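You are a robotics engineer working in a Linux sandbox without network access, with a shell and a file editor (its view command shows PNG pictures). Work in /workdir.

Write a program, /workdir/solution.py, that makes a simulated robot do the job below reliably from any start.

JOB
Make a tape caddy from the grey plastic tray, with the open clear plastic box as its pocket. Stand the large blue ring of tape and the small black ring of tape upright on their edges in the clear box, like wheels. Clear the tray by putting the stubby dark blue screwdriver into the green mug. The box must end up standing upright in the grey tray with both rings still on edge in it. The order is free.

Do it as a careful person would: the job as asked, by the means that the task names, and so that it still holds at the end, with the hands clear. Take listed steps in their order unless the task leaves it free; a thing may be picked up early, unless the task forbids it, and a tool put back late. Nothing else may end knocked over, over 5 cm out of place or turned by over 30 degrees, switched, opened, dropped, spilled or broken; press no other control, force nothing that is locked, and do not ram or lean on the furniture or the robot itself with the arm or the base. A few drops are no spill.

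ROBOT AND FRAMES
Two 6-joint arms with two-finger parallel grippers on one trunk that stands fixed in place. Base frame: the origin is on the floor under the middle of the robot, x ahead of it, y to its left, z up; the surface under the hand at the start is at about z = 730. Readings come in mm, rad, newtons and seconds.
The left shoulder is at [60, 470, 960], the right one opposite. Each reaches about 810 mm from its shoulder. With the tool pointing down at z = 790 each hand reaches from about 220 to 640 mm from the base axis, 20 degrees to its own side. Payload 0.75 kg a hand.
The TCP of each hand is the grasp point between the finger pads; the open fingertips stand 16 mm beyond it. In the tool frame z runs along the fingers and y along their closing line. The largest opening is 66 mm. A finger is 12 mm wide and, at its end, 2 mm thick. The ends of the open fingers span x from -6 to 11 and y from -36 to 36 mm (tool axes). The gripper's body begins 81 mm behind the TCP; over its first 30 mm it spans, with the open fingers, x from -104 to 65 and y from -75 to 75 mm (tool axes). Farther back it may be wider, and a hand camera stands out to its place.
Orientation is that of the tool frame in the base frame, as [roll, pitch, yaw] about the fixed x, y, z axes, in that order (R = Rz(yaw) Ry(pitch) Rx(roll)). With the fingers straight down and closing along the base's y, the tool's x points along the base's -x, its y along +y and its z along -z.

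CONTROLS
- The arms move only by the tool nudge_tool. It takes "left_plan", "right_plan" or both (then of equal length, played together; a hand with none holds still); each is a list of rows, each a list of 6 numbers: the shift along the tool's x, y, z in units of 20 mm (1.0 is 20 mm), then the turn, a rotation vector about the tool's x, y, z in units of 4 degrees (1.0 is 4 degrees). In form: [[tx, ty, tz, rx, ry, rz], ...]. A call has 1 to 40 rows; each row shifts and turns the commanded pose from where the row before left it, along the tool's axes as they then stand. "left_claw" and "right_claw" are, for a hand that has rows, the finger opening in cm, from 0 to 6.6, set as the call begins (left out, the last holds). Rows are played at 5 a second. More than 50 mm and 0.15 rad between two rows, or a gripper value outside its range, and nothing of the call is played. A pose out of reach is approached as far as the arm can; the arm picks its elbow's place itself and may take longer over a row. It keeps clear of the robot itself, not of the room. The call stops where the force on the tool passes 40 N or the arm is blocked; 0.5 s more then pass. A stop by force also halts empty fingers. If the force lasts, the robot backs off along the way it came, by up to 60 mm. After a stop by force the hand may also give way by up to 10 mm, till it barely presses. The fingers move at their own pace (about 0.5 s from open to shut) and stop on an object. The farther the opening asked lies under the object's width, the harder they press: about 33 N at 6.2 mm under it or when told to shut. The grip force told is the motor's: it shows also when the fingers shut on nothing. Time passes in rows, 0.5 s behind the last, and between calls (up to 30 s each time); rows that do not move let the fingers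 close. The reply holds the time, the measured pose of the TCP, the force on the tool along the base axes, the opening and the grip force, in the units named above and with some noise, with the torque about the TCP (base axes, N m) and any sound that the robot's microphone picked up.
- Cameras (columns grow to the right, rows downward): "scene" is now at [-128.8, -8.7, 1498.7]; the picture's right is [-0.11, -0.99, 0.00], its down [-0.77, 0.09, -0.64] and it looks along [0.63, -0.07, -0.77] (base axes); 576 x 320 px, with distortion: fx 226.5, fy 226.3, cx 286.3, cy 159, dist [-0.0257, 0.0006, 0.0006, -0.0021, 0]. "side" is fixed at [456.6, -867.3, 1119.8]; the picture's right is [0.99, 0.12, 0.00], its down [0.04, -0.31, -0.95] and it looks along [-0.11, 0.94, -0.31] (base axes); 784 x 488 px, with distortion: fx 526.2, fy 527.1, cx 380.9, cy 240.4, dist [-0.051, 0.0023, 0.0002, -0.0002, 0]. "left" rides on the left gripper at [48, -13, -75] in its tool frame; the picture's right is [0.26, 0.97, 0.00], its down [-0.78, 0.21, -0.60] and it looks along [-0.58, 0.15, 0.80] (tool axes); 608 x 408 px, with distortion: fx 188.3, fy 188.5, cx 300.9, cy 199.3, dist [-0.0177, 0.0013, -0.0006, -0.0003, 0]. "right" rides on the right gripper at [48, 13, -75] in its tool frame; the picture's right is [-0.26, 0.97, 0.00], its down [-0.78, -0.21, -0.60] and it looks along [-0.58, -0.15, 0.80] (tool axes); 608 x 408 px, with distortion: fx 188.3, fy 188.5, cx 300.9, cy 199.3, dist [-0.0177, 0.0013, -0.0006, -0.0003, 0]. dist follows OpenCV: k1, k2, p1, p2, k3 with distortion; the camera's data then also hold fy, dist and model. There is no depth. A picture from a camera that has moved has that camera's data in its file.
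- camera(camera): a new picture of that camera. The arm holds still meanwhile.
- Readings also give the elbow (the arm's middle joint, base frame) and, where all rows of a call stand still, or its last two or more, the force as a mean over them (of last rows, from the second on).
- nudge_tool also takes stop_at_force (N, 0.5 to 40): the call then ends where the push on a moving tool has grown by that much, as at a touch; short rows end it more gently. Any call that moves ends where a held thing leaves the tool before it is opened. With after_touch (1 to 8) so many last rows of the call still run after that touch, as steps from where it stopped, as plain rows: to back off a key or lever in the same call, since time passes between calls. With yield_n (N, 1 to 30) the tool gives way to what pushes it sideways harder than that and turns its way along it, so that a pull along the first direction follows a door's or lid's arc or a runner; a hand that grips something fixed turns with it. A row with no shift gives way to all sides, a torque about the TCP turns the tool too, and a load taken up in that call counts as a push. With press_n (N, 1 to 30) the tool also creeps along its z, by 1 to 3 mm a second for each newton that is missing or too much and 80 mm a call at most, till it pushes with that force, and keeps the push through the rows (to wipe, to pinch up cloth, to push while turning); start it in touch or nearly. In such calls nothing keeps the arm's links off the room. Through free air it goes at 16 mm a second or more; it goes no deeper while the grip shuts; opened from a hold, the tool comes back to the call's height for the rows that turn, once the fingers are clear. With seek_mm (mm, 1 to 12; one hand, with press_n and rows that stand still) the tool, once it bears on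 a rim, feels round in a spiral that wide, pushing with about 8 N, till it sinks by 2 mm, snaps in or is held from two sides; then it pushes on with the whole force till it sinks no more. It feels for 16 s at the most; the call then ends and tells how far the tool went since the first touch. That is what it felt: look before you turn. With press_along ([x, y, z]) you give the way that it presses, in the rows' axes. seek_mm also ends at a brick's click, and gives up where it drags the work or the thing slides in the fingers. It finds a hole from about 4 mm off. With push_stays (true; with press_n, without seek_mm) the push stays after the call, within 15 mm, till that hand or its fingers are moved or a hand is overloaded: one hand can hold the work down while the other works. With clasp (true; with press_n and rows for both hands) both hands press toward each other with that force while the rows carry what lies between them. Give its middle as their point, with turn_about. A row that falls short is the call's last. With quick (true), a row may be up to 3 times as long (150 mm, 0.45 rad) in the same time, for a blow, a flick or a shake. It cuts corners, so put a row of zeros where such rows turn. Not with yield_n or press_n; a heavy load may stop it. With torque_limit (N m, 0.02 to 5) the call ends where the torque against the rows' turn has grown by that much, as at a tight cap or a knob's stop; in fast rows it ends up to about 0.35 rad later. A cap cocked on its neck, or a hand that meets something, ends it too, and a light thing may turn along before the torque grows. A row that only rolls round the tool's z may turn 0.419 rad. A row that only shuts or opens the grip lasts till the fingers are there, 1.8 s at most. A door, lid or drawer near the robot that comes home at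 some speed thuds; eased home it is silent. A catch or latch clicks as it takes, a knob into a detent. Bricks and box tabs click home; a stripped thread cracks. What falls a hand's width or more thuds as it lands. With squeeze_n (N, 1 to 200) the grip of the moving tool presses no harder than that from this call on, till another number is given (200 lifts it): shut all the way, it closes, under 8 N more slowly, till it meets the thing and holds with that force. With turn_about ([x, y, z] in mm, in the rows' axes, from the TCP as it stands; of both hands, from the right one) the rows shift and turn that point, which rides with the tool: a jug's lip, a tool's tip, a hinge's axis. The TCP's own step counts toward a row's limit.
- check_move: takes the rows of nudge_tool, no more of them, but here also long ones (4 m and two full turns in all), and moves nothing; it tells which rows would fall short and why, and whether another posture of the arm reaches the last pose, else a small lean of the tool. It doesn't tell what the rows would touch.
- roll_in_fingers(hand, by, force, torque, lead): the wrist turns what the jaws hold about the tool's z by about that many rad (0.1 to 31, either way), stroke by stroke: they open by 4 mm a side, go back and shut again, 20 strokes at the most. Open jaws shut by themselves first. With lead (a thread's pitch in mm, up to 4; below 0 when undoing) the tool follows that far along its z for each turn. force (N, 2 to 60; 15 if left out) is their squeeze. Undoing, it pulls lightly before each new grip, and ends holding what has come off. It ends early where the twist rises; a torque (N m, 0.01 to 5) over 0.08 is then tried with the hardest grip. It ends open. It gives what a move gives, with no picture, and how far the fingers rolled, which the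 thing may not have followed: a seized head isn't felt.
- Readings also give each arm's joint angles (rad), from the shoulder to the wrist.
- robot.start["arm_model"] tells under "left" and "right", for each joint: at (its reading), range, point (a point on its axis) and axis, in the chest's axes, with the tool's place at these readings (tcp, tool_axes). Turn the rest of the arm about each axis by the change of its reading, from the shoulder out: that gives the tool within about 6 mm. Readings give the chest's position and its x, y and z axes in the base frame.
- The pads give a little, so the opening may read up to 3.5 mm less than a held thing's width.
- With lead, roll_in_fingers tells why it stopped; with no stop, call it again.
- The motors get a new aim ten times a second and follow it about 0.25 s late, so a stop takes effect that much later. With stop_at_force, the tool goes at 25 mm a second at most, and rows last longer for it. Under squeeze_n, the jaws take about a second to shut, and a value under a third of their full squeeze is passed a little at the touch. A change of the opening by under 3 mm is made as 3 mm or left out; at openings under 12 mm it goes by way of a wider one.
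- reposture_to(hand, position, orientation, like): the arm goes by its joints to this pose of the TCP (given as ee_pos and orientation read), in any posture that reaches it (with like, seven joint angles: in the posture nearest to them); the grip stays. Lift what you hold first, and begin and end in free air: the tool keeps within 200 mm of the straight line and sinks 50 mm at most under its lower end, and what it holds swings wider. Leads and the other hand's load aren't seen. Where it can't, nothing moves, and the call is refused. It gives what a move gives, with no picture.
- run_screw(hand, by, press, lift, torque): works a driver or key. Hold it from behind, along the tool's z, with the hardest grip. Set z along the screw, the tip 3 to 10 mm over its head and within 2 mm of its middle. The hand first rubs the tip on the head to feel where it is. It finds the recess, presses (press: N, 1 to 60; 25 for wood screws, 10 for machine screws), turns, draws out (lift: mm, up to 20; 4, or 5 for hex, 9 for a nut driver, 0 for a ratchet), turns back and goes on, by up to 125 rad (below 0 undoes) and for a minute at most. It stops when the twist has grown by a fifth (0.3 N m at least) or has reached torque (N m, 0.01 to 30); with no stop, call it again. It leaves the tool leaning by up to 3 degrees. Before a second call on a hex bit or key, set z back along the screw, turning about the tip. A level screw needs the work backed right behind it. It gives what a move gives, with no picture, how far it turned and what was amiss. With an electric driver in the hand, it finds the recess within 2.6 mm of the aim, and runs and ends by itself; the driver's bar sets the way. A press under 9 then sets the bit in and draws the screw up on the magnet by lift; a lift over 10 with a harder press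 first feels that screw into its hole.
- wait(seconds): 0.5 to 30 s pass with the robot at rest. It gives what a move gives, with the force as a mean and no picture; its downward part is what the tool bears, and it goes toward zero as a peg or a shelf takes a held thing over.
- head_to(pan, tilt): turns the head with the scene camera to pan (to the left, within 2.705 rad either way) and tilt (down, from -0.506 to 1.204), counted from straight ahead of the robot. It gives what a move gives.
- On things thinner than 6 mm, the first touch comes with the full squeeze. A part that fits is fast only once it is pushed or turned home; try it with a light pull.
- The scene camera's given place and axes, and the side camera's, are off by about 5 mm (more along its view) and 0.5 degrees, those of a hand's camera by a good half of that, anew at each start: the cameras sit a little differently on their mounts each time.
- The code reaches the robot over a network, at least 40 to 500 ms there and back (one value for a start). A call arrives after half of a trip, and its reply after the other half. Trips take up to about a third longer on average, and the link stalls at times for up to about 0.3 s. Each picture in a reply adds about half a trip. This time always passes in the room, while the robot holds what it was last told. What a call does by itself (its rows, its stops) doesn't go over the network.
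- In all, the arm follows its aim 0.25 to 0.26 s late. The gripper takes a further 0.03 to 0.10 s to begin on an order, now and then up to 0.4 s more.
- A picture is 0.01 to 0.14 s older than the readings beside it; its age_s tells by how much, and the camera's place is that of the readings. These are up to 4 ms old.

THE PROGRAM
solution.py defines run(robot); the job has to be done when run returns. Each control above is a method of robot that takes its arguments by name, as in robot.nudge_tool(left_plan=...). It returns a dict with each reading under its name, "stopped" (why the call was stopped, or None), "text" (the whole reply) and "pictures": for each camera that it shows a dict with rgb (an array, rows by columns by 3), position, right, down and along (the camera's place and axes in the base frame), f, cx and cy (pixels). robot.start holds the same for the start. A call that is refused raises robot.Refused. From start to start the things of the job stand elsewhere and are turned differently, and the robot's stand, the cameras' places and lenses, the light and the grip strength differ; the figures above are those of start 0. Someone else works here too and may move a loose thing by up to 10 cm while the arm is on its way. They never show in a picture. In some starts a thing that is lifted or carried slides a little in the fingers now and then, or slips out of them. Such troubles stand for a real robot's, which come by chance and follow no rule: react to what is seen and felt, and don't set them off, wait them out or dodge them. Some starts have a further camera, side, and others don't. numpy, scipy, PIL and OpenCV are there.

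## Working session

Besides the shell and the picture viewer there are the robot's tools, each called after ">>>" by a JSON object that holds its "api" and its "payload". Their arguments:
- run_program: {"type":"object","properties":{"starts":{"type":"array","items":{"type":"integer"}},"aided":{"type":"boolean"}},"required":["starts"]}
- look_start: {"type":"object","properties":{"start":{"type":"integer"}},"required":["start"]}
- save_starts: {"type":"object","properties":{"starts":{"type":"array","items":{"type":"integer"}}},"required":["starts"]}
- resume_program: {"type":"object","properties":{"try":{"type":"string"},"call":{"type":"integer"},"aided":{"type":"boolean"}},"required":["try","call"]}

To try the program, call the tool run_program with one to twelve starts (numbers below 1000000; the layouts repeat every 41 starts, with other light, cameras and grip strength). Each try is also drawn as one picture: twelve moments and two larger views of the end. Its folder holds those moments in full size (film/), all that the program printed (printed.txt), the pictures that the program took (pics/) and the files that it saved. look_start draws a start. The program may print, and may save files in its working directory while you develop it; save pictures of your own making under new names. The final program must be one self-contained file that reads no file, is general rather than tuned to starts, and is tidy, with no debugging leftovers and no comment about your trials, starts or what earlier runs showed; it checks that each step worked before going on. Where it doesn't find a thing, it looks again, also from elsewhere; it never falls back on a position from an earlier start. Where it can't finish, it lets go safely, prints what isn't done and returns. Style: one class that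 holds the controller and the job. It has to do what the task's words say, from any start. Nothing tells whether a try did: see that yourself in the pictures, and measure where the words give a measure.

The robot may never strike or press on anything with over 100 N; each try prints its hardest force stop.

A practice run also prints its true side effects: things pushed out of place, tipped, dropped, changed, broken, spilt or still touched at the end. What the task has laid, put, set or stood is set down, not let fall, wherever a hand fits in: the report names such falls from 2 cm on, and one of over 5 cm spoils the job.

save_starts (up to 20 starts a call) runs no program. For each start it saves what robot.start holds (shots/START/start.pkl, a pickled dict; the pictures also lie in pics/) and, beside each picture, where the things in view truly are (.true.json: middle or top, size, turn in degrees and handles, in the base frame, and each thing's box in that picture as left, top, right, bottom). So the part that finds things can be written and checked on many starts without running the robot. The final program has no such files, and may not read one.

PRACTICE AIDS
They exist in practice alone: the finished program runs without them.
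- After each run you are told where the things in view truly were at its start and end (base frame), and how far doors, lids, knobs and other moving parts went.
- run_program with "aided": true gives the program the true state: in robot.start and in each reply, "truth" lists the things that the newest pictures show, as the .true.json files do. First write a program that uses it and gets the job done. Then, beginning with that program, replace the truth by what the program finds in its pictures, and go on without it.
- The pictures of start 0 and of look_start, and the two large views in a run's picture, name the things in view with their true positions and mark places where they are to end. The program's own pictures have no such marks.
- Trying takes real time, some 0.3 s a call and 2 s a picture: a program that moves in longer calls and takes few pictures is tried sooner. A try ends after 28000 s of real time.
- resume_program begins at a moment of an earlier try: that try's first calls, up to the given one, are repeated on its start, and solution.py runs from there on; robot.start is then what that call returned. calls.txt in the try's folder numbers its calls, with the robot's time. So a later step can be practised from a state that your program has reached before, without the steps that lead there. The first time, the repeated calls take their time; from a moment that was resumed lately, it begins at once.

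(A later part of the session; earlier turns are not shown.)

```bash
cd /workdir/dev; sed -n 720,1192p core.py
```

```text
                self.park(*self.hands)
                self.look(None, thing)
            if thing.pose is not None and any(self.visit(thing, thing.pose[:3, 3], self.hands) for _ in range(3)):
                return
        spots = frames(x=[330, 560], y=[-650, -450, -250, -50, 130, 300], z=TABLE)[:, :3, 3]
        for spot in sorted(spots, key=lambda spot: spot[1] if thing.pose is None else norm(spot - thing.pose[:3, 3])):
            if self.visit(thing, spot, self.hands):
                return
        raise Failed(f"the {thing.name} is not to be seen")

    def verify(self, *things):
        """Seeks those of the things that have not been seen since they may last have moved."""
        for thing in things:
            if not thing.checked:
                self.seek(thing)

    def survey(self):
        """Finds the things, maps the table and learns both arms' errors from a round of views."""
        self.park(*self.hands)
        self.reading = self.robot.head_to(pan=-0.1, tilt=0.9)
        self.look(None, *self.things)
        for hand, things in ((self.left, [self.mug, self.blue, self.mug, self.blue]),
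                             (self.right, [self.box, self.tray, self.black, self.blue, self.driver, self.box])):
            for thing in things:
                self.map_table()
                if thing.pose is not None:
                    self.visit(thing, thing.pose[:3, 3], [hand])

    # ---------------------------------------------------------------- free space

    @staticmethod
    def cells(points):
        index = np.clip((points[..., :2] - MAP_CORNER) / CELL + 0.5, 0, np.array(MAP_SHAPE) - 1).astype(int)
        return index[..., 0], index[..., 1]

    @staticmethod
    def widen(heights, margin):
        size = 2 * round(margin / CELL) + 1
        return cv2.dilate(heights, cv2.getStructuringElement(cv2.MORPH_ELLIPSE, (size, size)))

    def map_table(self):
        """Finds how high other objects may stand at each place: up to where bare table shows behind."""
        self.clutter[:] = 300
        for thing in self.things:
            if thing.pose is not None:
                mask = np.zeros(MAP_SHAPE, np.uint8)
                corners = np.stack(self.cells(apply(thing.pose, thing.edges[:, :3]))[::-1], 1)
                self.clutter[self.widen(cv2.fillConvexPoly(mask, cv2.convexHull(corners), 1), 12) > 0] = 0
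        for view in self.views:
            self.locate(view)
            bare = cv2.erode(view.bare.astype(np.uint8), np.ones((2 + bool(view.hand),) * 2, np.uint8)) > 0
            for height in (0, 10, 20, 30, 45, 60, 80, 100, 125, 150, 180, 220):
                index = np.argwhere(self.clutter > height * 1.15)
                points = np.c_[index * CELL + MAP_CORNER, np.full(len(index), TABLE + height)]
                place, free = self.pixels(view, points)
                free[free] = bare[tuple((place[free] + 0.5).astype(int).T[::-1])]
                self.clutter[tuple(index[free].T)] = height * 1.15

    def heights(self, limit=300, without=None):
        """The map of all that stands on the table, with unknown objects cut off at a limit."""
        heights = np.minimum(self.clutter, limit) + np.float32(TABLE)
        heights[:165 // CELL + 1] = 835
        for thing in self.things:
            if thing.pose is not None and thing is not without and not thing.carried:
                points = apply(thing.pose, thing.body)
                np.maximum.at(heights, self.cells(points), points[:, 2])
        return cv2.morphologyEx(heights, cv2.MORPH_CLOSE, np.ones((2, 2), np.uint8))

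    def clearance(self, heights, points):
        """The least distance of each set of points from the map, up to the widest margin."""
        widened = np.dstack([self.widen(heights, margin) for margin in MARGINS])
        over = (points[..., 2:].astype(np.float32) - widened[self.cells(points)]).min(-2)
        return np.minimum(np.maximum(over, (-np.inf, *MARGINS[:-1])).min(-1), MARGINS[-1])

    def strain(self, hand, poses, opening, without=None):
        """How awkward tool poses are for reach and room; infinite where they are impossible."""
        cost = np.full(poses.shape[:-2], np.inf)
        able = poses[..., 2, 2] < -0.1
        if not able.any():
            return cost
        joints = self.joints_for(hand, poses[able])
        room = np.minimum(joints - JOINT_LOW, JOINT_HIGH - joints)
        cost[able] = np.where(room.min(-1) < 0, np.inf,
                              np.sum(np.maximum(0, 1 - room / 0.3) ** 2, -1) + 0.05 * joints[:, 3] ** 2)
        for limit, worst in ((30, np.inf), (300, 3)):
            heights = self.heights(limit, without)
            for points, allowance, least, good in ((hand.body, 0, 4, 25), (finger_points(opening), 6, 0, 10)):
                able = np.isfinite(cost)
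                gap = self.clearance(heights - allowance, apply(poses[able], points))
                cost[able] += np.where(gap < least, worst, 1.5 * np.maximum(0, 1 - gap / good) ** 2)
        return cost

    def rim_strain(self, hand, poses, opening, holder):
        """How near tool poses come to the wall of the holder that they reach into."""
        points = apply(poses, np.vstack([hand.body, finger_points(opening)]))
        outside = self.beyond(holder, points)
        gap = np.maximum(np.abs(outside - 9) - 9, points[..., 2] - holder.pose[2, 3] - holder.height).min(-1)
        return np.where(gap < -3, np.inf, 2 * np.maximum(0, 1 - gap / 10) ** 2)

    def open_spots(self, thing):
        """Places on the table with room for a thing, and how cramped each is."""
        room = cv2.distanceTransform((self.heights(without=thing) < TABLE + 3).astype(np.uint8), cv2.DIST_L2, 5) * CELL
        spots = frames(x=np.arange(260, 660, 20), y=np.arange(-560, 320, 20), z=TABLE)
        spare = room[self.cells(spots[:, :3, 3])] - thing.radius - 8
        keep = (spare > 0) & (self.beyond(self.tray, spots[:, :3, 3]) > 0)
        return spots[keep], 2 * np.maximum(0, 1 - spare[keep] / 45) ** 2

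    # ---------------------------------------------------------------- moving

    @staticmethod
    def lag(hand, joints, way):
        """How far each joint trails its command through weight and friction, moving this way."""
        pitch = joints[1] + joints[2]
        elbow = 3.41 * np.sin(pitch) + 0.63 * (np.sin(pitch) * np.cos(joints[4])
                                               + np.cos(pitch) * np.sin(joints[4]) * np.cos(joints[3]))
        load = np.array([0, elbow + 5.9 * np.sin(joints[1]), elbow, 0, 0, 0])
        friction = np.array([0.13, 0, 0, 0.15, 0.25, 0.25]) + np.abs(load) * [0, 0.16, 0.13, 0, 0, 0]
        return (way * friction - load * [0, 0.1, 0.03, 0, 0, 0]) * DEGREE + np.where(way > 0, *hand.bias)

    def play(self, hand, poses, opening=None):
        """Commands the tool through these poses."""
        steps = untwist(inv(np.array([hand.command, *poses[:-1]])) @ np.array(poses))
        rows = np.c_[steps[:, 3:] / 20, steps[:, :3] / (4 * DEGREE)].tolist()
        for first in range(0, len(rows), 40):
            order = {hand.name + "_plan": rows[first:first + 40]}
            if opening is not None:
                order[hand.name + "_claw"] = float(np.clip(opening / 10, 0, 6.6))
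            try:
                self.reading = self.robot.nudge_tool(**order)
            except self.robot.Refused as refusal:
                raise Failed(f"a move of the {hand.name} arm was refused: {refusal}")
            hand.command = poses[:first + 40][-1]
            if self.reading["stopped"]:
                hand.command = self.read_pose(hand)
                if hand.held and "left the tool" in self.reading["stopped"] and self.width(hand) < 4:
                    raise Failed(f"the {self.unload(hand).name} slipped out of the fingers")
                raise Failed(f"the {hand.name} arm stopped: {self.reading['stopped']}")

    def follow(self, hand, path, opening=None, learn=True):
        """Takes the joints along a path, commanding ahead of their lag so that they keep to it."""
        previous = self.joints(hand)
        lead, way = self.inverse(hand, hand.command) - previous, np.zeros(6)
        commands = [previous + lead]
        for joints in path:
            change = np.clip((joints - previous) / (0.06 * DEGREE), -1, 1)
            way += (np.sign(change) - way) * np.abs(change)
            lead += (self.lag(hand, joints, np.sign(change)) - lead) * np.abs(change)
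            step = untwist(inv(self.forward(hand, commands[-1])) @ self.forward(hand, joints + lead))
            pieces = int(max(norm(step[:3]) / 0.14, norm(step[3:]) / 47)) + 1
            commands += list(np.linspace(commands[-1], joints + lead, pieces + 1)[1:])
            previous = joints
        self.play(hand, self.forward(hand, np.array(commands[1:] + commands[-1:])), opening)
        if learn:
            miss = np.clip(path[-1] - self.joints(hand), -0.6 * DEGREE, 0.6 * DEGREE)
            hand.bias = np.clip(hand.bias + 0.7 * miss * [way > 0.8, way < -0.8], -1.2 * DEGREE, 1.2 * DEGREE)

    @staticmethod
    def eased(motion, speed):
        """Fractions of a motion, one for each row, that start and end gently."""
        count = int(1.5 * max(norm(motion[3:]) / speed, norm(motion[:3]) / (speed * 0.004))) + 1
        return (1 - np.cos(np.pi * np.arange(1, count + 1) / count))[:, None] / 2

    def line(self, hand, start, goal, speed):
        motion = untwist(inv(start) @ goal)
        return self.joints_for(hand, start @ twist(self.eased(motion, speed) * motion))

    def glide(self, hand, *goals, speed=12, opening=None, within=None, learn=True):
        """Moves the tool in straight lines and, unless it is held up, corrects it to within so many mm."""
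        for attempt in range(4):
            ends = [self.tool(hand), *(goals[-1:] if attempt else goals)]
            path = np.vstack([self.line(hand, a, b, speed) for a, b in zip(ends, ends[1:])])
            if np.abs(np.diff(np.vstack([self.joints(hand), path]), axis=0)).max() > 0.6:
                raise Failed(f"the {hand.name} arm cannot go straight there")
            self.follow(hand, path, opening, learn)
            miss = untwist(inv(goals[-1]) @ self.tool(hand))
            if within is None or norm(miss[3:]) > 7 or norm(miss * [40, 40, 40, 0.7, 1, 0.7]) < within:
                break
        return norm(miss[3:])

    def travel(self, hand, goal):
        """Goes to a pose by the lowest way that keeps the hand and its load clear of everything."""
        points = np.vstack([hand.body, finger_points(self.width(hand) if hand.held else 66)]
                           + ([apply(inv(hand.grip), hand.held.body[::3])] if hand.held else []))
        heights, start = self.heights(190), self.tool(hand)
        lifts = np.array([(a, b) for a in (0, 25, 55, 90, 140, 200) for b in (0, 25, 55, 90, 140, 200)])
        ends = np.stack([frame(z=lifts[:, 0]) @ start, frame(z=lifts[:, 1]) @ goal], 1)
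        joints = self.joints_for(hand, ends)
        sweeps = self.true_pose(hand, np.linspace(joints[:, 0], joints[:, 1], 30, axis=1))
        gaps = self.clearance(heights, apply(sweeps, points)).min(1)
        awkward = np.maximum(0, np.maximum(JOINT_LOW - joints, joints - JOINT_HIGH)).max(2)
        jump = np.abs(joints - [self.joints(hand), self.joints_for(hand, goal)]).max(2) > 1
        best = np.argmin(lifts.sum(1) + 25 * np.maximum(0, 18 - gaps) + 8000 * (awkward + jump).sum(1))
        speed = 24 if hand.held else 36
        (first, last), (a, b) = ends[best], joints[best]
        steps = untwist(inv(sweeps[best, :-1]) @ sweeps[best, 1:])
        length = np.r_[0, 0, norm(steps[:, :3], axis=1).sum(), 0, 0, norm(steps[:, 3:], axis=1).sum()]
        path = [self.line(hand, start, first, speed)] * int(lifts[best, 0] > 0)
        path += [a + self.eased(length, speed) * (b - a)]
        path += [self.line(hand, last, goal, speed)] * int(lifts[best, 1] > 0)
        self.follow(hand, np.vstack(path), None if hand.held else 66)

    @staticmethod
    def home(hand):
        return frame(280, hand.shoulder[1] - 30, 1080, pitch=180)

    def parked(self, hand):
        return norm((self.tool(hand) - self.home(hand))[:3, 3]) < 80

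    def park(self, *hands):
        for hand in hands:
            if not self.parked(hand):
                self.travel(hand, self.home(hand))

    def make_way(self, hand):
        self.park(self.left if hand is self.right else self.right)

    def set_fingers(self, hand, opening):
        self.play(hand, [hand.command] * 4, opening)

    # ---------------------------------------------------------------- planning

    def variants(self, thing):
        """All poses of a resting thing that differ only by its symmetry."""
        rest, period = min(thing.rests, key=lambda rest: abs(abs(rest[0][2, 2]) - abs(thing.pose[2, 2])))
        ahead = thing.pose[:3, 0 if abs(rest[2, 2]) > 0.5 else 2]
        heading = (period > 0) * np.arctan2(ahead[1], ahead[0]) / DEGREE
        return frame(*thing.pose[:2, 3], self.support(thing, thing.pose[:3, 3]), heading) @ rest @ thing.symmetry

    def pick_cost(self, hand, thing, hold, tools):
        """What it takes to grip a thing with the tool at these poses."""
        cost = self.strain(hand, tools, hold.opening, thing) + 2 * np.abs(tools[..., 2, 1])
        for before, after, share in ((frame(), frame(z=-80), 0.3), (frame(z=30), frame(), 0.1),
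                                     (frame(), hold.entry, 0.2)):
            able = np.isfinite(cost)
            cost[able] += share * self.strain(hand, before @ tools[able] @ after, hold.opening, thing)
        return cost

    def place_cost(self, hand, thing, hold, goal, tools):
        """What it takes to set a thing down, for tool poses that are listed by the goal's places."""
        cost = self.strain(hand, tools, hold.release, goal.holder or thing) + 2 * np.abs(tools[..., 2, 1])
        able = np.isfinite(cost)
        cost[able] += 0.3 * self.strain(hand, frame(z=goal.lift) @ tools[able], hold.release, thing)
        if goal.holder:
            looks_away = np.clip(-4 * tools[able][:, 2, 0], 0, 1.6)
            cost[able] += looks_away + self.rim_strain(hand, tools[able], hold.release, goal.holder)
        return (cost.T + goal.cost).T

    def ways_to(self, goal, hand, thing, hold, grips):
        """For each grip, the least that it takes to set the thing down at a goal."""
        poses = goal.places[:, None] @ thing.symmetry
        return np.array([self.place_cost(hand, thing, hold, goal, poses @ grip).min(initial=np.inf) for grip in grips])

    def final_goal(self, thing, hand=None):
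        """The poses in which a thing may end, with the heights to stop at on the way down."""
        holder = thing.holder
        if thing is self.driver:
            leans = frames(yaw=np.arange(0, 360, 15), pitch=[170, 162, 154])[:, None]
            places = frame(*holder.pose[:2, 3], TABLE + 31) @ leans @ frames(x=[0, -7], z=[-28])
            return Record(holder=holder, places=places.reshape(-1, 4, 4), cost=0, lift=110, stops=(80, 45, 10))
        if thing is self.box:
            places = holder.pose @ frames(x=[-6, 0, 6], z=[4], yaw=[-5, 0, 5])
            cost = np.tile([0.2, 0, 0.2], 3) + (places[:, 0, 3] - places[:, 0, 3].min()) / 100
            return Record(holder=holder, places=places, cost=cost, lift=50, stops=(40, 20, 8))
        other, sides = self.black if thing is self.blue else self.blue, np.array([-1, 1]) * (28 - thing.width * 0.66)
        if self.in_place(other):
            beside = (inv(holder.pose) @ other.pose)[1, 3]
            sides = [(beside - np.copysign(other.width / 2 + 29, beside)) / 2]
        places = holder.pose @ frames(y=sides, z=[4], yaw=[90]) @ thing.rests[1][0]
        wrong_side = (places[:, 1, 3] < holder.pose[1, 3]) == (thing is self.black)
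        return Record(holder=holder, places=places, cost=1.0 * wrong_side, lift=80, stops=(66, 48, 28, 6))

    def table_goal(self, thing, hand):
        """Poses on the open table, rated by room, by the way there, and by the grip that is to follow."""
        final = self.final_goal(thing)
        last = min(self.hands, key=lambda hand: norm(hand.shoulder - thing.holder.pose[:3, 3]))
        spots, cost = self.open_spots(thing)
        reach = np.max([norm(spots[:, :2, 3] - each.shoulder[:2], axis=1) for each in (hand, last)], 0)
        cost += norm(spots[:, :2, 3] - thing.pose[:2, 3], axis=1) / 600
        keep = np.argsort(cost + np.maximum(0, reach - 580) / 40)[:36]
        rests = np.vstack([frame(yaw=np.arange(0, period or 1, 15)) @ rest for rest, period in thing.rests])
        places = (spots[keep, None] @ rests).reshape(-1, 4, 4)
        sequel = np.full(len(places), 12.0)
        for hold in thing.holds:
            onward = self.ways_to(final, last, thing, hold, hold.grips) + hold.cost
            for k in np.argsort(onward)[:min(4, np.isfinite(onward).sum())]:
                tools = places[:, None] @ thing.symmetry @ hold.grips[k]
                sequel = np.minimum(sequel, onward[k] + self.pick_cost(last, thing, hold, tools).min(1))
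        return Record(holder=None, places=places, cost=np.repeat(cost[keep], len(rests)) + 0.6 * sequel,
                      lift=30, stops=(7,))

    def plans(self, thing, make_goal):
        """The hands and grips that can take a thing to a goal, each with what that takes."""
        for hand in self.hands:
            goal = None
            for hold in thing.holds:
                tools = self.variants(thing)[:, None] @ hold.grips
                picks = self.pick_cost(hand, thing, hold, tools) + hold.cost + 0.5 * (hand is self.left)
                picks += 0.1 * np.abs(self.joints_for(hand, tools) - self.joints(hand)).max(-1)
                for tool in thing.tried:
                    picks += 2 * np.exp(-apart(tool, tools.reshape(-1, 4, 4)) / 40).reshape(picks.shape)
                for k in np.flatnonzero(np.isfinite(picks.min(0))):
                    goal = goal or make_goal(thing, hand)
                    yield Record(hand=hand, hold=hold, grip=hold.grips[k], tool=tools[np.argmin(picks[:, k]), k],
                                 cost=picks[:, k].min() + self.ways_to(goal, hand, thing, hold, hold.grips[[k]])[0],
                                 make_goal=make_goal)

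    def choose(self, thing):
        """The easiest way to bring a thing to its place or, failing that, to a better spot on the table."""
        plans = list(self.plans(thing, self.final_goal))
        if not any(plan.cost < 8 for plan in plans):
            plans += self.plans(thing, self.table_goal)
        if not any(np.isfinite(plan.cost) for plan in plans):
            raise Failed(f"there is no way to move the {thing.name}")
        return min(plans, key=lambda plan: plan.cost)

    # ---------------------------------------------------------------- picking and placing

    def pick(self, thing, plan):
        """Comes up to a thing, looking at it again from afar and from close by, and grips it."""
        hand, hold, tool, seen = plan.hand, plan.hold, plan.tool, False
        thing.tried.append(tool)
        self.make_way(hand)
        self.travel(hand, tool @ frame(z=-95))
        for gap in (40, 0):
            thing.mark = None
            seen |= self.look(hand, thing)
            tools = self.variants(thing) @ plan.grip
            if apart(tool, tools).min() > 25:
                raise Failed(f"the {thing.name} has moved")
            if not (thing.checked and (seen or gap)):
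                thing.checked = False
                raise Failed(f"the {thing.name} is not where it was")
            tool = tools[np.argmin(apart(tool, tools))]
            if gap:
                self.glide(hand, tool @ hold.entry @ frame(z=-gap), within=2, speed=18)
        thing.checked = False
        self.glide(hand, tool @ hold.entry @ frame(z=-26), opening=hold.opening, within=1.5)
        if self.glide(hand, *[tool @ hold.entry] * int(hold.entry[:3, 3].any()), tool, speed=8, learn=False) > 7:
            self.glide(hand, self.tool(hand) @ frame(z=-50))
            raise Failed(f"something is in the way of the {thing.name}")
        self.set_fingers(hand, 0)
        if not hold.widths[0] <= self.width(hand) <= hold.widths[1]:
            self.set_fingers(hand, hold.opening)
            self.glide(hand, self.tool(hand) @ frame(z=-50))
            raise Failed(f"the grip missed the {thing.name}")
        hand.held, hand.hold, thing.carried, thing.mark = thing, hold, True, None
        hand.grip = plan.grip @ frame(*(untwist(inv(tool) @ self.tool(hand))[3:] * [1, 0, 1]))

    def hover(self, hand, make_goal):
        """Carries the held thing over its place, makes sure of that place, and aims again from there."""
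        thing, tool, arrived = hand.held, None, False
        for attempt in range(7):
            goal = make_goal(thing, hand)
            tools = goal.places[:, None] @ thing.symmetry @ hand.grip
            cost, tools = self.place_cost(hand, thing, hand.hold, goal, tools).ravel(), tools.reshape(-1, 4, 4)
            if not np.isfinite(cost).any():
                break
            tool, earlier = tools[np.argmin(cost + (apart(tool, tools) / 30 if attempt else 0))], tool
            if arrived and apart(tool, earlier) < 15:
                return goal, tool
            self.travel(hand, frame(z=goal.lift) @ tool)
            holders = [goal.holder] if goal.holder else []
            for holder in holders:
                holder.checked &= attempt > 0
            self.look(hand, *holders)
            arrived = all(holder.checked for holder in holders)
            self.verify(*holders)
        raise Failed(f"there is no way to set the {thing.name} down")

    def place(self, hand, make_goal):
        """Lifts the held thing, lowers it at its place until it rests, and lets go."""
        self.glide(hand, frame(z=35) @ self.tool(hand))
        self.look(hand)
        goal, tool = self.hover(hand, make_goal)
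        for height in goal.stops:
            if self.glide(hand, frame(z=height) @ tool, within=1.5, speed=10) > 6:
                raise Failed(f"something is in the way of the {hand.held.name}")
        self.glide(hand, frame(z=-2) @ tool, speed=4, learn=False)
        self.let_go(hand)

    def let_go(self, hand):
        thing, hold = self.unload(hand), hand.hold
        self.set_fingers(hand, hold.release)
        away = self.tool(hand) @ frame(z=-60) if hold.backs else frame(z=60) @ self.tool(hand)
        self.glide(hand, away, speed=10)
        self.glide(hand, frame(z=20) @ away @ frame(z=-30), speed=25, opening=66)
        self.look(hand, thing)

    def unload(self, hand):
        """Notes that the held thing now rests below the hand, and that all near it may have been moved."""
        thing = hand.held
        thing.pose = self.settled(thing, self.tool(hand) @ inv(hand.grip))
        hand.held, thing.carried = None, False
        for other in self.things:
            if other.pose is not None and other is not self.tray and norm((other.pose - thing.pose)[:2, 3]) < 90:
                other.checked = False
        return thing

    def transfer(self, thing):
        """Moves a thing once; if it cannot be set down as planned, it goes back on the table."""
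        self.map_table()
        plan = self.choose(thing)
        self.pick(thing, plan)
        for make_goal in [plan.make_goal] * 3 + [self.table_goal] * 3:
            try:
                return self.place(plan.hand, make_goal)
            except Failed as failure:
                if not thing.carried:
                    raise
                print(failure)
        self.lower(plan.hand)

    def lower(self, hand):
        """Brings the held thing straight down until it rests on whatever is there, and lets go."""
        while apply(self.tool(hand) @ inv(hand.grip), hand.held.body)[:, 2].min() > TABLE + 3:
            if self.glide(hand, frame(z=-6) @ self.tool(hand), speed=4, learn=False) > 3.5:
                break
        self.let_go(hand)

    # ---------------------------------------------------------------- the job

    def in_place(self, thing):
        """Whether a thing is in its holder, and standing as it should."""
        if thing.pose is None or thing.carried:
            return False
        if thing is self.box:
            return self.beyond(self.tray, apply(thing.pose, thing.body[thing.body[:, 2] < 10])).max() < 3
        return self.beyond(thing.holder, thing.pose[:3, 3]) < 0 and (thing is self.driver or abs(thing.pose[2, 2]) < 0.3)

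    def ready_for(self, thing):
        """Whether the steps that must come before this thing's have been done."""
        if thing is self.box:
            return self.driver.pose is None or self.beyond(self.tray, self.driver.pose[:3, 3]) > 0
        return thing is self.driver or self.in_place(self.box)

    def recover(self):
        """Frees the hands after a step that failed."""
        for hand in self.hands:
            if hand.held:
                self.lower(hand)
            elif self.tool(hand)[2, 3] < TABLE + 130:
                self.glide(hand, frame(z=60) @ self.tool(hand))

    def step(self, thing):
        """Moves a thing on toward its place, and tells whether there was any need and way to."""
        self.verify(thing.holder, thing)
        if self.in_place(thing) or not self.ready_for(thing):
            return False
        self.transfer(thing)
        return True

    def work(self):
        order = [self.driver, self.box, self.black, self.blue]
        for thing in order * 3:
            for _ in range(4):
                try:
                    self.recover()
                    if not self.step(thing):
                        break
                except Failed as failure:
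                    print(failure)
        for thing in order:
            if not (thing.checked and self.in_place(thing)):
                print(f"not done: the {thing.name} is not seen to stand in the {thing.holder.name}")
        self.park(*self.hands)

    def run(self):
        self.survey()
        self.work()


def run(robot):
    Caddy(robot).run()
```

```bash
cd /workdir/dev; cat debug.py; cat build.py; cat lg.sh; cat fin.py; cat ed.py; cat p2.py; cat ck.py; cat mo.py
```

```text
import pickle, time, traceback, os, zlib
np.set_printoptions(linewidth=200, suppress=True, precision=1)
NAMES={'tray':'ball tray','blue ring':'masking tape','black ring':'insulating tape','mug':'mug','screwdriver':'stubby screwdriver','box':'spares box'}
class Tap:
    def __init__(s, robot): s.robot=robot; s.start=robot.start; s.Refused=robot.Refused; s.log=[('start',{},robot.start)]; s.truth={}; s.keep(robot.start)
    def keep(s,r):
        for t in r.get('truth') or []:
            for k,n in NAMES.items():
                if t['name']==n and ('top' in t)==(k=='tray'): s.truth[k]=t
    def __getattr__(s, name):
        def call(**k):
            r=getattr(s.robot,name)(**k); s.keep(r); s.last=r
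            s.log.append((name,k,{**r,'pictures':{c:{**p,'rgb':cv2.imencode('.png',p['rgb'])[1]} for c,p in r['pictures'].items()}})); return r
        return call
class Debug(Caddy):
    def __init__(s, robot):
        s.out=open('log.txt','w'); s.items=[]; s.txt=''; s.t0=time.process_time(); super().__init__(robot)
    def say(s,*a): print('%3d'%(len(s.robot.log)-1),*a,file=s.out,flush=True)
    def desc(s,T): return '%s az%.0f tilt%.0f xz%.1f'%(T[:3,3],np.degrees(np.arctan2(T[1,2],T[0,2])),np.degrees(np.arccos(np.clip(-T[2,2],-1,1))),T[2,0])
    def note(s,v,th,m,tr):
        old=th.mark; super().note(v,th,m,tr); s.txt+=' %s%s %.2f/%.1f'%(th.name[:3],('*' if th.mark is not old else '')+('' if tr else '~'),m.quality,m.seen); s.items.append((th.edges,inv(v.pose)@m.pose,(255,0,255)))
    def search(s,v,th,c,span):
        m=super().search(v,th,c,span); s.txt+=' [%s?%d %.2f/%.1f]'%(th.name[:3],span[0],m.quality,m.seen); return m
    def fit_resting(s,v,th,p):
        m=super().fit_resting(v,th,p)
        if p is th.pose and m.seen>.3 and m.quality<=th.sure-.08: s.txt+=' (%s %.2f/%.1f)'%(th.name[:3],m.quality,m.seen); s.items.append((th.edges,inv(v.pose)@m.pose,(255,128,0)))
        return m
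    def fit(s,*a):
        m=super().fit(*a); s.fits.append(m); return m
    def take(s,hand=None):
        s.fits=[]; s.view=super().take(hand); return s.view
    def check_grip(s,v):
        old=v.hand.grip
        try: super().check_grip(v)
        finally:
            m=max(s.fits,key=lambda m:m.score); d=untwist(inv(old@frame(*PAD))@v.hand.grip@frame(*PAD))
            s.txt+=' HELD %.2f/%.1f n%d rot%s sh%s w%.1f'%(m.quality,m.seen,len(s.fits),-d[:3]/DEGREE,-d[3:],v.width)
            if m.quality: s.items.append((v.hand.held.edges,inv(v.pose)@m.pose,(0,255,0)))
    def look(s,hand=None,*w):
        s.txt=''; s.items=[]; s.view=None
        try: return super().look(hand,*w)
        finally:
            v=s.view; s.say('look',hand.name[0] if hand else 's',[t.name[:3] for t in w],s.txt)
            for th in list(w)[:1]+([hand.held] if hand and hand.held else []):
                t=s.robot.truth.get(th.name)
                if th.pose is not None and t: s.say('     est',th.pose[:3,3],'z-axis',np.degrees(np.arctan2(th.pose[1,2],th.pose[0,2])).round(1),np.degrees(np.arccos(np.clip(th.pose[2,2],-1,1))).round(1),'x-yaw',np.degrees(np.arctan2(th.pose[1,0],th.pose[0,0])).round(1),'| true',t.get('centre',t.get('top')),t.get('yaw'),t.get('tilt'),t.get('foot_top_z'))
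            if v is not None:
                p=list(s.robot.last['pictures'].values())[0]; im=cv2.undistort(p['rgb'],v.lens,np.array(p['dist']))
                for e,pose,col in s.items:
                    l=s.trace(v,e,(v.pose@pose)[None])
                    for u in l.place[l.shown]: cv2.circle(im,tuple(np.round(u*16).astype(int)),12,col,-1,cv2.LINE_AA,4)
                n=len(s.robot.log)-1; cv2.putText(im,str(n),(5,400),0,.7,(255,255,0),2); cv2.imwrite('o%03d.jpg'%n,im[...,::-1])
    def glide(s,hand,*g,**k):
        n=len(s.robot.log); r=super().glide(hand,*g,**k); T=s.tool(hand); d=untwist(inv(g[-1])@T)
        s.say('  glide',hand.name[0],s.desc(g[-1]),'err',T[:3,3]-g[-1][:3,3],d[:3]/DEGREE,'n%d'%(len(s.robot.log)-n),'F',np.array(s.reading[hand.name+'_force']),'w',s.width(hand)); return r
    def travel(s,hand,g,**k):
        n=len(s.robot.log); super().travel(hand,g,**k); T=s.tool(hand)
        s.say('  travel',hand.name[0],s.desc(g),'err',T[:3,3]-g[:3,3],'q',np.degrees(s.joints(hand)).round().astype(int),'rows',sum(len(c[1].get(hand.name+'_plan',[])) for c in s.robot.log[n:]),'w',s.width(hand))
    def set_fingers(s,hand,o,*a,**k):
        super().set_fingers(hand,o,*a,**k); s.say('  fingers',o,s.width(hand),s.tool(hand)[:3,3])
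    def collar_in_mug(s,v):
        r=super().collar_in_mug(v); s.txt+=' COLLAR'*int(r); return r
    def choose(s,th):
        p=super().choose(th); s.say('PLAN',th.name,p.hand.name,p.make_goal.__name__[:5],'hold',[h is p.hold for h in th.holds].index(True),'cost %.2f'%p.cost,s.desc(p.tool),'cpu %.0f'%(time.process_time()-s.t0)); return p
    def place(s,*a):
        try: return super().place(*a)
        except Failed as f: s.say('PLACE FAILED',f); raise
    def step(s,th):
        if th.checked and th.holder.checked and s.in_place(th): return False
        n=len(s.robot.log)-1
        open('ck%03d.pkl'%n,'wb').write(zlib.compress(pickle.dumps((n,{k:v for k,v in s.__dict__.items() if k not in ('robot','out','view','fits','items')})),1))
        if STEPS[0]<=0: return False
        STEPS[0]-=1; s.say('STEP',th.name)
        try: return super().step(th)
        except Failed as f: s.say('FAILED',f); raise
    def survey(s):
        super().survey(); cv2.imwrite('map.png',cv2.applyColorMap(np.clip((s.heights()-TABLE)*2,0,255).astype(np.uint8)[::-1,::-1].repeat(3,0).repeat(3,1),cv2.COLORMAP_TURBO))
def run(robot):
    tap=Tap(robot)
    if RESUME:
        n,state=pickle.loads(zlib.decompress(open(RESUME,'rb').read())); job=Debug.__new__(Debug); job.__dict__.update(state)
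        tap.log+=[('old',{},{})]*n; job.robot=tap; job.out=open('log.txt','w'); job.t0=time.process_time(); job.fits=[]; job.items=[]
        for old,new in zip(job.things,job_things()): old.__dict__.update(vars(new)); old.__dict__.setdefault('checked',True); old.__dict__.setdefault('tried',[])
        job.driver.holder,job.box.holder,job.black.holder,job.blue.holder=job.mug,job.tray,job.box,job.box
        if job.driver.pose is None and getattr(job,'stowed',0): job.driver.pose=job.mug.pose@frame(z=54,pitch=180)
    else: job=Debug(tap)
    try: job.work() if RESUME else job.run()
    except Exception: job.say(traceback.format_exc()); print(traceback.format_exc()[-400:])
    for h in job.hands: e=job.errors[h.slots]; job.say(h.name,np.degrees(e[:6]),e[6:9],e[12:],'bias',(h.bias/DEGREE).round(2).tolist())
    job.say('cpu %.0f'%(time.process_time()-job.t0),'clock',job.reading.get('clock'))
    pickle.dump(tap.log,open('log.pkl','wb'))
# usage: build.py [steps] [checkpoint]
import sys,os,py_compile
a=sys.argv[1:]
s=open('/workdir/dev/core.py').read();s=s[:s.index('def run(robot):')]
open('/workdir/solution.py','w').write(s+'STEPS=[%s]; RESUME=%r\n'%(a[0] if a else 99, os.path.join('/workdir/runs',a[1]) if len(a)>1 else None)+open('/workdir/dev/debug.py').read())
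py_compile.compile('/workdir/solution.py',doraise=True); print('built',a)
#!/bin/sh
# usage: lg.sh run lo hi [pattern]
awk -v lo=$2 -v hi=$3 '$1+0>=lo && $1+0<=hi' /workdir/runs/$1/log.txt | grep -E "${4:-look|est|PLAN|FAIL|STEP}" | sed -e 's/  */ /g' -e 's/z-axis/z/' -e 's/x-yaw/x/' | cut -c1-170
import sys,glob,pickle,re,numpy as np
from off import NAMES
for a in sys.argv[1:]:
  for d in sorted(glob.glob('/workdir/runs/'+a+'*'),key=lambda d:int(d.split('start')[1])):
    L=pickle.load(open(d+'/log.pkl','rb')); T={}
    for name,k,r in L:
        for t in r.get('truth') or []:
            for kk,n in NAMES.items():
                if t['name']==n and ('top' in t)==(kk=='tray'): T[kk]=t
    txt=open(d+'/log.txt').read(); s=''
    if 'box' in T and 'blue ring' in T:
        b=T['box']; y=np.radians(b['yaw']); R=np.array([[np.cos(y),np.sin(y)],[-np.sin(y),np.cos(y)]])*np.sign(np.cos(y))
        s='box tilt %s'%b.get('tilt')
        for k in ('black ring','blue ring'): t=T[k]; s+=' | %s %s z%.0f tilt %s'%(k[:3],(R@(np.array(t['centre'][:2])-b['centre'][:2])).round(),t['centre'][2],t.get('tilt'))
    print(d[14:],s,'|',txt.strip().split('\n')[-1][4:],'fails',[m for m in re.findall(r'^ *(\d+) (?:PLACE )?FAILED',txt,re.M)])
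class Ed:
    def __init__(s,p='/workdir/dev/core.py'): s.p=p; s.s=open(p).read()
    def rep(s,a,b):
        assert s.s.count(a)==1,(s.s.count(a),a)
        s.s=s.s.replace(a,b)
    def between(s,a,b,new):
        i=s.s.index(a); j=s.s.index(b,i+1); assert s.s.count(a)==1,a
        s.s=s.s[:i]+new+s.s[j:]
    def save(s): open(s.p,'w').write(s.s)
from ck import *
import time,glob
def show(path,name=None):
    job=load(path)
    th=[t for t in (job.driver,job.box,job.black,job.blue) if not job.in_place(t)]
    if not th: return
    th=th[0]; t=time.time()
    try: p=job.choose(th)
    except Failed as f: print(path,f); return
    t=time.time()-t; goal=p.make_goal(th,p.hand); tools=goal.places[:,None]@th.symmetry@p.grip
    c=job.place_cost(p.hand,th,p.hold,goal,tools).ravel(); T=tools.reshape(-1,4,4)[np.argmin(c)]
    print(path[4:].replace('start','').replace('.pkl',''),th.name[:3],p.hand.name[0],p.make_goal.__name__[:5],'h%d'%[h is p.hold for h in th.holds].index(True),'%.1f'%p.cost,desc(p.tool),'->',desc(T),'yz%.1f'%T[2,1],'c%.1f'%c.min(),'%.0fs'%t,flush=True)
if __name__=='__main__':
    for a in sys.argv[1:]:
        for f in sorted(glob.glob('/workdir/runs/'+a)): show(f[14:])
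import sys,pickle,zlib
sys.path.insert(0,'/workdir/dev')
from core import *
np.set_printoptions(linewidth=200,suppress=True,precision=1)
def load(path):
    n,state=pickle.loads(zlib.decompress(open('/workdir/runs/'+path,'rb').read())); job=Caddy.__new__(Caddy); job.__dict__.update(state)
    for old,new in zip(job.things,job_things()): old.__dict__.update(vars(new)); old.__dict__.setdefault('checked',True); old.__dict__.setdefault('tried',[])
    job.driver.holder,job.box.holder,job.black.holder,job.blue.holder=job.mug,job.tray,job.box,job.box
    if job.driver.pose is None and getattr(job,'stowed',0): job.driver.pose=job.mug.pose@frame(z=54,pitch=180)
    return job
def desc(T): return '%s az%.0f tilt%.0f xz%.1f'%(T[:3,3],np.degrees(np.arctan2(T[1,2],T[0,2])),np.degrees(np.arccos(np.clip(-T[2,2],-1,1))),T[2,0])
def mapimg(job,path='m.png'): cv2.imwrite(path,cv2.applyColorMap(np.clip((job.heights()-TABLE)*2,0,255).astype(np.uint8)[::-1,::-1].repeat(3,0).repeat(3,1),cv2.COLORMAP_TURBO))
import sys,glob,cv2,numpy as np
sys.path.insert(0,'/workdir/dev')
from off import mosaic
d=glob.glob('/workdir/runs/'+sys.argv[1]+'*')[0];ims=[]
for a in sys.argv[2:]:
    if '-' in a:
        lo,hi=map(int,a.split('-'));fs=[f for f in sorted(glob.glob(d+'/o*.jpg')) if lo<=int(f[-7:-4])<=hi]
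    else: fs=[d+'/map.png' if a=='map' else d+'/o%03d.jpg'%int(a)]
    for f in fs:
        im=cv2.imread(f)[...,::-1]
        ims.append(cv2.resize(im,(608,338)) if a=='map' else im)
mosaic(ims,3 if len(ims)>4 else 2,'/workdir/dev/m.png')
```

```bash
cd /workdir/dev; grep -h "PLAN" ../runs/012_*/log.txt | cut -c1-120; ./lg.sh 012_start3 160 180 "look|glide|fingers|travel|est"; python3 fin.py 012
```

```text
 27 PLAN screwdriver right table hold 0 cost 2.28 [ 648.  -243.   757.5] az3 tilt28 xz-0.5 cpu 20
 51 PLAN screwdriver left final hold 1 cost 2.31 [351.3  15.4 754.5] az14 tilt25 xz-0.4 cpu 25
 79 PLAN box right final hold 0 cost 0.95 [ 325.8 -351.1  780.8] az-142 tilt28 xz0.4 cpu 28
102 PLAN black ring right table hold 2 cost 1.23 [ 504.  -382.6  748. ] az-48 tilt34 xz0.6 cpu 36
122 PLAN black ring right final hold 0 cost 1.82 [ 483.1 -376.6  789. ] az105 tilt0 xz-0.0 cpu 42
148 PLAN blue ring right final hold 1 cost 2.21 [ 356.4 -168.9  752.4] az168 tilt32 xz-0.5 cpu 45
 27 PLAN screwdriver right table hold 1 cost 3.43 [ 585.9 -146.8  758.5] az-1 tilt25 xz-0.4 cpu 19
 39 PLAN screwdriver right table hold 0 cost 3.20 [ 613.5 -147.7  754.7] az2 tilt28 xz0.5 cpu 23
 54 PLAN screwdriver right table hold 0 cost 4.26 [ 628.5 -150.7  757.4] az21 tilt30 xz-0.5 cpu 28
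 74 PLAN screwdriver left final hold 1 cost 2.76 [314.3  73.3 754.5] az74 tilt25 xz-0.4 cpu 35
104 PLAN box right final hold 0 cost 0.82 [ 391.5 -241.1  780.8] az-158 tilt28 xz0.4 cpu 38
128 PLAN black ring right table hold 2 cost 1.71 [ 503.  -381.3  748. ] az-72 tilt34 xz0.6 cpu 46
146 PLAN black ring right final hold 0 cost 2.12 [ 514.9 -383.7  787.8] az29 tilt12 xz0.2 cpu 52
177 PLAN blue ring right final hold 1 cost 2.22 [340.9 -78.8 752.4] az144 tilt32 xz-0.5 cpu 56
 34 PLAN screwdriver right table hold 1 cost 3.73 [ 639.6 -199.2  758.4] az-1 tilt30 xz-0.5 cpu 22
 56 PLAN screwdriver left final hold 1 cost 2.40 [406.1  67.7 754.5] az43 tilt25 xz-0.4 cpu 27
 86 PLAN box right final hold 0 cost 1.02 [ 457.9 -298.7  780.8] az149 tilt28 xz0.4 cpu 31
113 PLAN black ring right table hold 2 cost 2.25 [ 556.4 -393.4  748. ] az-60 tilt34 xz0.6 cpu 38
134 PLAN black ring right final hold 0 cost 3.03 [ 551.6 -427.3  789. ] az-75 tilt0 xz-0.0 cpu 43
160 PLAN blue ring right final hold 1 cost 2.62 [ 347.9 -105.4  752.4] az156 tilt32 xz-0.5 cpu 46
 26 PLAN screwdriver right table hold 0 cost 3.42 [ 679.4 -199.1  754.6] az18 tilt30 xz0.5 cpu 21
 45 PLAN screwdriver left final hold 1 cost 2.74 [404.2 -90.7 754.4] az-57 tilt30 xz-0.5 cpu 25
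 77 PLAN box right final hold 0 cost 0.95 [ 448.9 -319.2  780.8] az133 tilt28 xz0.4 cpu 30
103 PLAN black ring right table hold 2 cost 1.83 [ 581. -448.  748.] az-72 tilt34 xz0.6 cpu 37
122 PLAN black ring right final hold 0 cost 2.10 [ 535.2 -403.6  787.8] az30 tilt12 xz0.2 cpu 42
145 PLAN blue ring right final hold 1 cost 2.59 [329.4 -23.3 752.4] az132 tilt32 xz-0.5 cpu 45
 27 PLAN screwdriver right table hold 0 cost 4.62 [ 686.  -200.5  757.2] az-1 tilt36 xz-0.6 cpu 18
 47 PLAN screwdriver left final hold 1 cost 4.86 [415.  -64.3 754.3] az-31 tilt35 xz-0.6 cpu 23
 74 PLAN box right final hold 0 cost 0.90 [ 403.  -247.   780.8] az120 tilt28 xz0.4 cpu 26
 81 PLAN box right final hold 0 cost 1.29 [ 439.4 -286.7  780.8] az119 tilt28 xz0.4 cpu 29
103 PLAN black ring right table hold 2 cost 1.87 [ 533.6 -444.2  748. ] az-84 tilt34 xz0.6 cpu 36
122 PLAN black ring right final hold 0 cost 2.27 [ 555.4 -443.   787.8] az30 tilt12 xz0.2 cpu 41
165 PLAN blue ring right final hold 1 cost 3.23 [395.7  84.  752.4] az84 tilt32 xz-0.5 cpu 45
 26 PLAN screwdriver right table hold 1 cost 4.36 [ 637.1 -154.5  758.3] az16 tilt31 xz-0.5 cpu 19
 45 PLAN screwdriver left final hold 1 cost 2.42 [387.   96.4 754.5] az59 tilt25 xz-0.4 cpu 24
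 75 PLAN box right final hold 0 cost 2.95 [ 416.6 -230.2  779.9] az-93 tilt35 xz0.6 cpu 26
103 PLAN box right final hold 0 cost 1.68 [ 593.9 -477.2  781.6] az-2 tilt21 xz0.3 cpu 32
131 PLAN black ring right table hold 2 cost 2.61 [ 500.3 -282.7  748. ] az-60 tilt34 xz0.6 cpu 39
151 PLAN black ring right final hold 0 cost 3.73 [ 498.  -283.2  787.8] az45 tilt12 xz0.2 cpu 45
183 PLAN blue ring right final hold 1 cost 3.58 [329.1 -76.5 752.4] az144 tilt32 xz-0.5 cpu 48
163 glide r [ 592. -130.3 864.4] az-1 tilt21 xz0.4 err [-2.8 -3.1 -5.5] [-0.9 -0.6 0.4] n4 F [-16.1 -11.9 0.9] w 18.3
164 glide r [ 589.3 -133.4 894. ] az-3 tilt20 xz0.3 err [-0.2 0.5 3.9] [ 0.4 0.1 -0.1] n1 F [13.2 10.4 -5.6] w 18.3
165 look r [] HELD 0.98/0.5 n1 rot[0. 0.7 0.1] sh[-0.3 -0.1 0.1] w18.3 tra 0.92/0.6 blu 1.00/0.6 box 0.82/0.5
165 est [ 603.4 -133. 868.4] z 87.9 90.1 x -2.2 | true [602.0, -136.0, 868.0] -2.0 90 [824.0, 911.0]
166 travel r [ 592.2 -130.4 878.7] az-1 tilt20 xz0.3 err [-0.4 0. -0.2] q [ 37 65 30 -16 70 -138] rows 3 w 18.3
167 look r ['box'] HELD 0.98/0.5 n1 rot[-0.1 0.8 0.1] sh[-0.3 -0.1 0.1] w18.3 tra 0.96/0.6 blu 1.00/0.6 [box?45 0.73/0.5] box 0.73/0.5
167 est [ 607.3 -146.1 734.2] z -174.6 0.0 x -1.1 | true [605.0, -149.0, 764.0] -1.0 0 [734.0, 795.0]
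167 est [ 606. -130.4 848.6] z 89.0 90.1 x -1.2 | true [605.0, -134.0, 848.0] -1.0 90 [805.0, 892.0]
168 glide r [ 592.5 -130.6 865.1] az-0 tilt19 xz0.3 err [ 0.4 -0.4 0.4] [ 0.1 0.2 -0. ] n1 F [-4.5 -3.3 3.6] w 18.3
170 glide r [ 592.5 -130.6 847.1] az-0 tilt19 xz0.3 err [-0.5 -0.5 -0.7] [-0.1 -0.2 -0.1] n2 F [-1.6 -1.8 -9.1] w 18.3
171 glide r [ 592.5 -130.6 827.1] az-0 tilt19 xz0.3 err [-0.6 -0.3 -1.8] [-0.1 -0.2 0. ] n1 F [1.8 1.7 5.1] w 18.3
172 glide r [ 592.5 -130.6 805.1] az-0 tilt19 xz0.3 err [-0.2 0.1 -0.6] [-0.1 -0.2 0.1] n1 F [3.2 2.3 5.3] w 18.3
173 glide r [ 592.5 -130.6 797.1] az-0 tilt19 xz0.3 err [1.5 0.7 1.6] [ 0.2 0.5 -0.4] n1 F [13.6 9.8 8.2] w 18.3
174 fingers 28 28.1 [ 594.4 -130.1 798.7]
175 glide r [ 594.4 -130.1 858.7] az-1 tilt20 xz0.3 err [0.7 0.4 0.3] [-0. 0.2 -0.1] n1 F [-3.5 -2.1 -9. ] w 28.1
176 glide r [ 584.1 -130. 906.9] az-1 tilt20 xz0.3 err [-0.2 -0.3 1.1] [0.2 0.1 0.2] n1 F [ 1.3 -1.1 -7.9] w 66.1
177 look r ['bla'] tra 0.85/0.8 blu 0.99/1.0 (bla 0.39/1.0) [bla?45 0.97/1.0] bla* 0.97/1.0 box 0.71/0.8
177 est [ 640.3 -129.5 768.9] z -91.3 90.1 x 103.0 | true [638.0, -133.0, 769.0] 178.0 90 [735.0, 803.0]
178 travel r [ 381.7 -108.4 832.9] az144 tilt32 xz-0.5 err [-0.2 -0.2 -1.2] q [ 37 53 65 29 76 -119] rows 14 w 66.1
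179 look r ['blu'] blu* 1.00/0.9
179 est [366.8 -39.9 742.6] z 163.6 0.1 x -8.1 | true [367.0, -42.0, 742.0] -169.0 0 [730.0, 755.0]
012_start2 box tilt 0 | bla [ 5. 18.] z769 tilt 90 | blu [-6. -8.] z792 tilt 90 | cpu 53 clock 492.9 fails ['167']
012_start3 box tilt 0 | bla [32. 16.] z769 tilt 90 | blu [ 10. -11.] z794 tilt 90 | cpu 62 clock 504.8 fails ['35', '35', '50', '50', '163']
012_start4 box tilt 0 | bla [5. 8.] z769 tilt 90 | blu [  9. -16.] z794 tilt 90 | cpu 56 clock 514.8 fails ['179']
012_start5 box tilt 0 | bla [32. 15.] z769 tilt 90 | blu [  4. -11.] z794 tilt 90 | cpu 54 clock 514.5 fails ['61']
012_start6 box tilt 0 | bla [ 8. 14.] z769 tilt 90 | blu [ 12. -12.] z792 tilt 90 | cpu 52 clock 471.4 fails ['80', '136', '150']
012_start9 box tilt 0 | bla [-33.   9.] z769 tilt 90 | blu [  4. -15.] z792 tilt 90 | cpu 55 clock 546.3 fails ['88', '90', '92']
```

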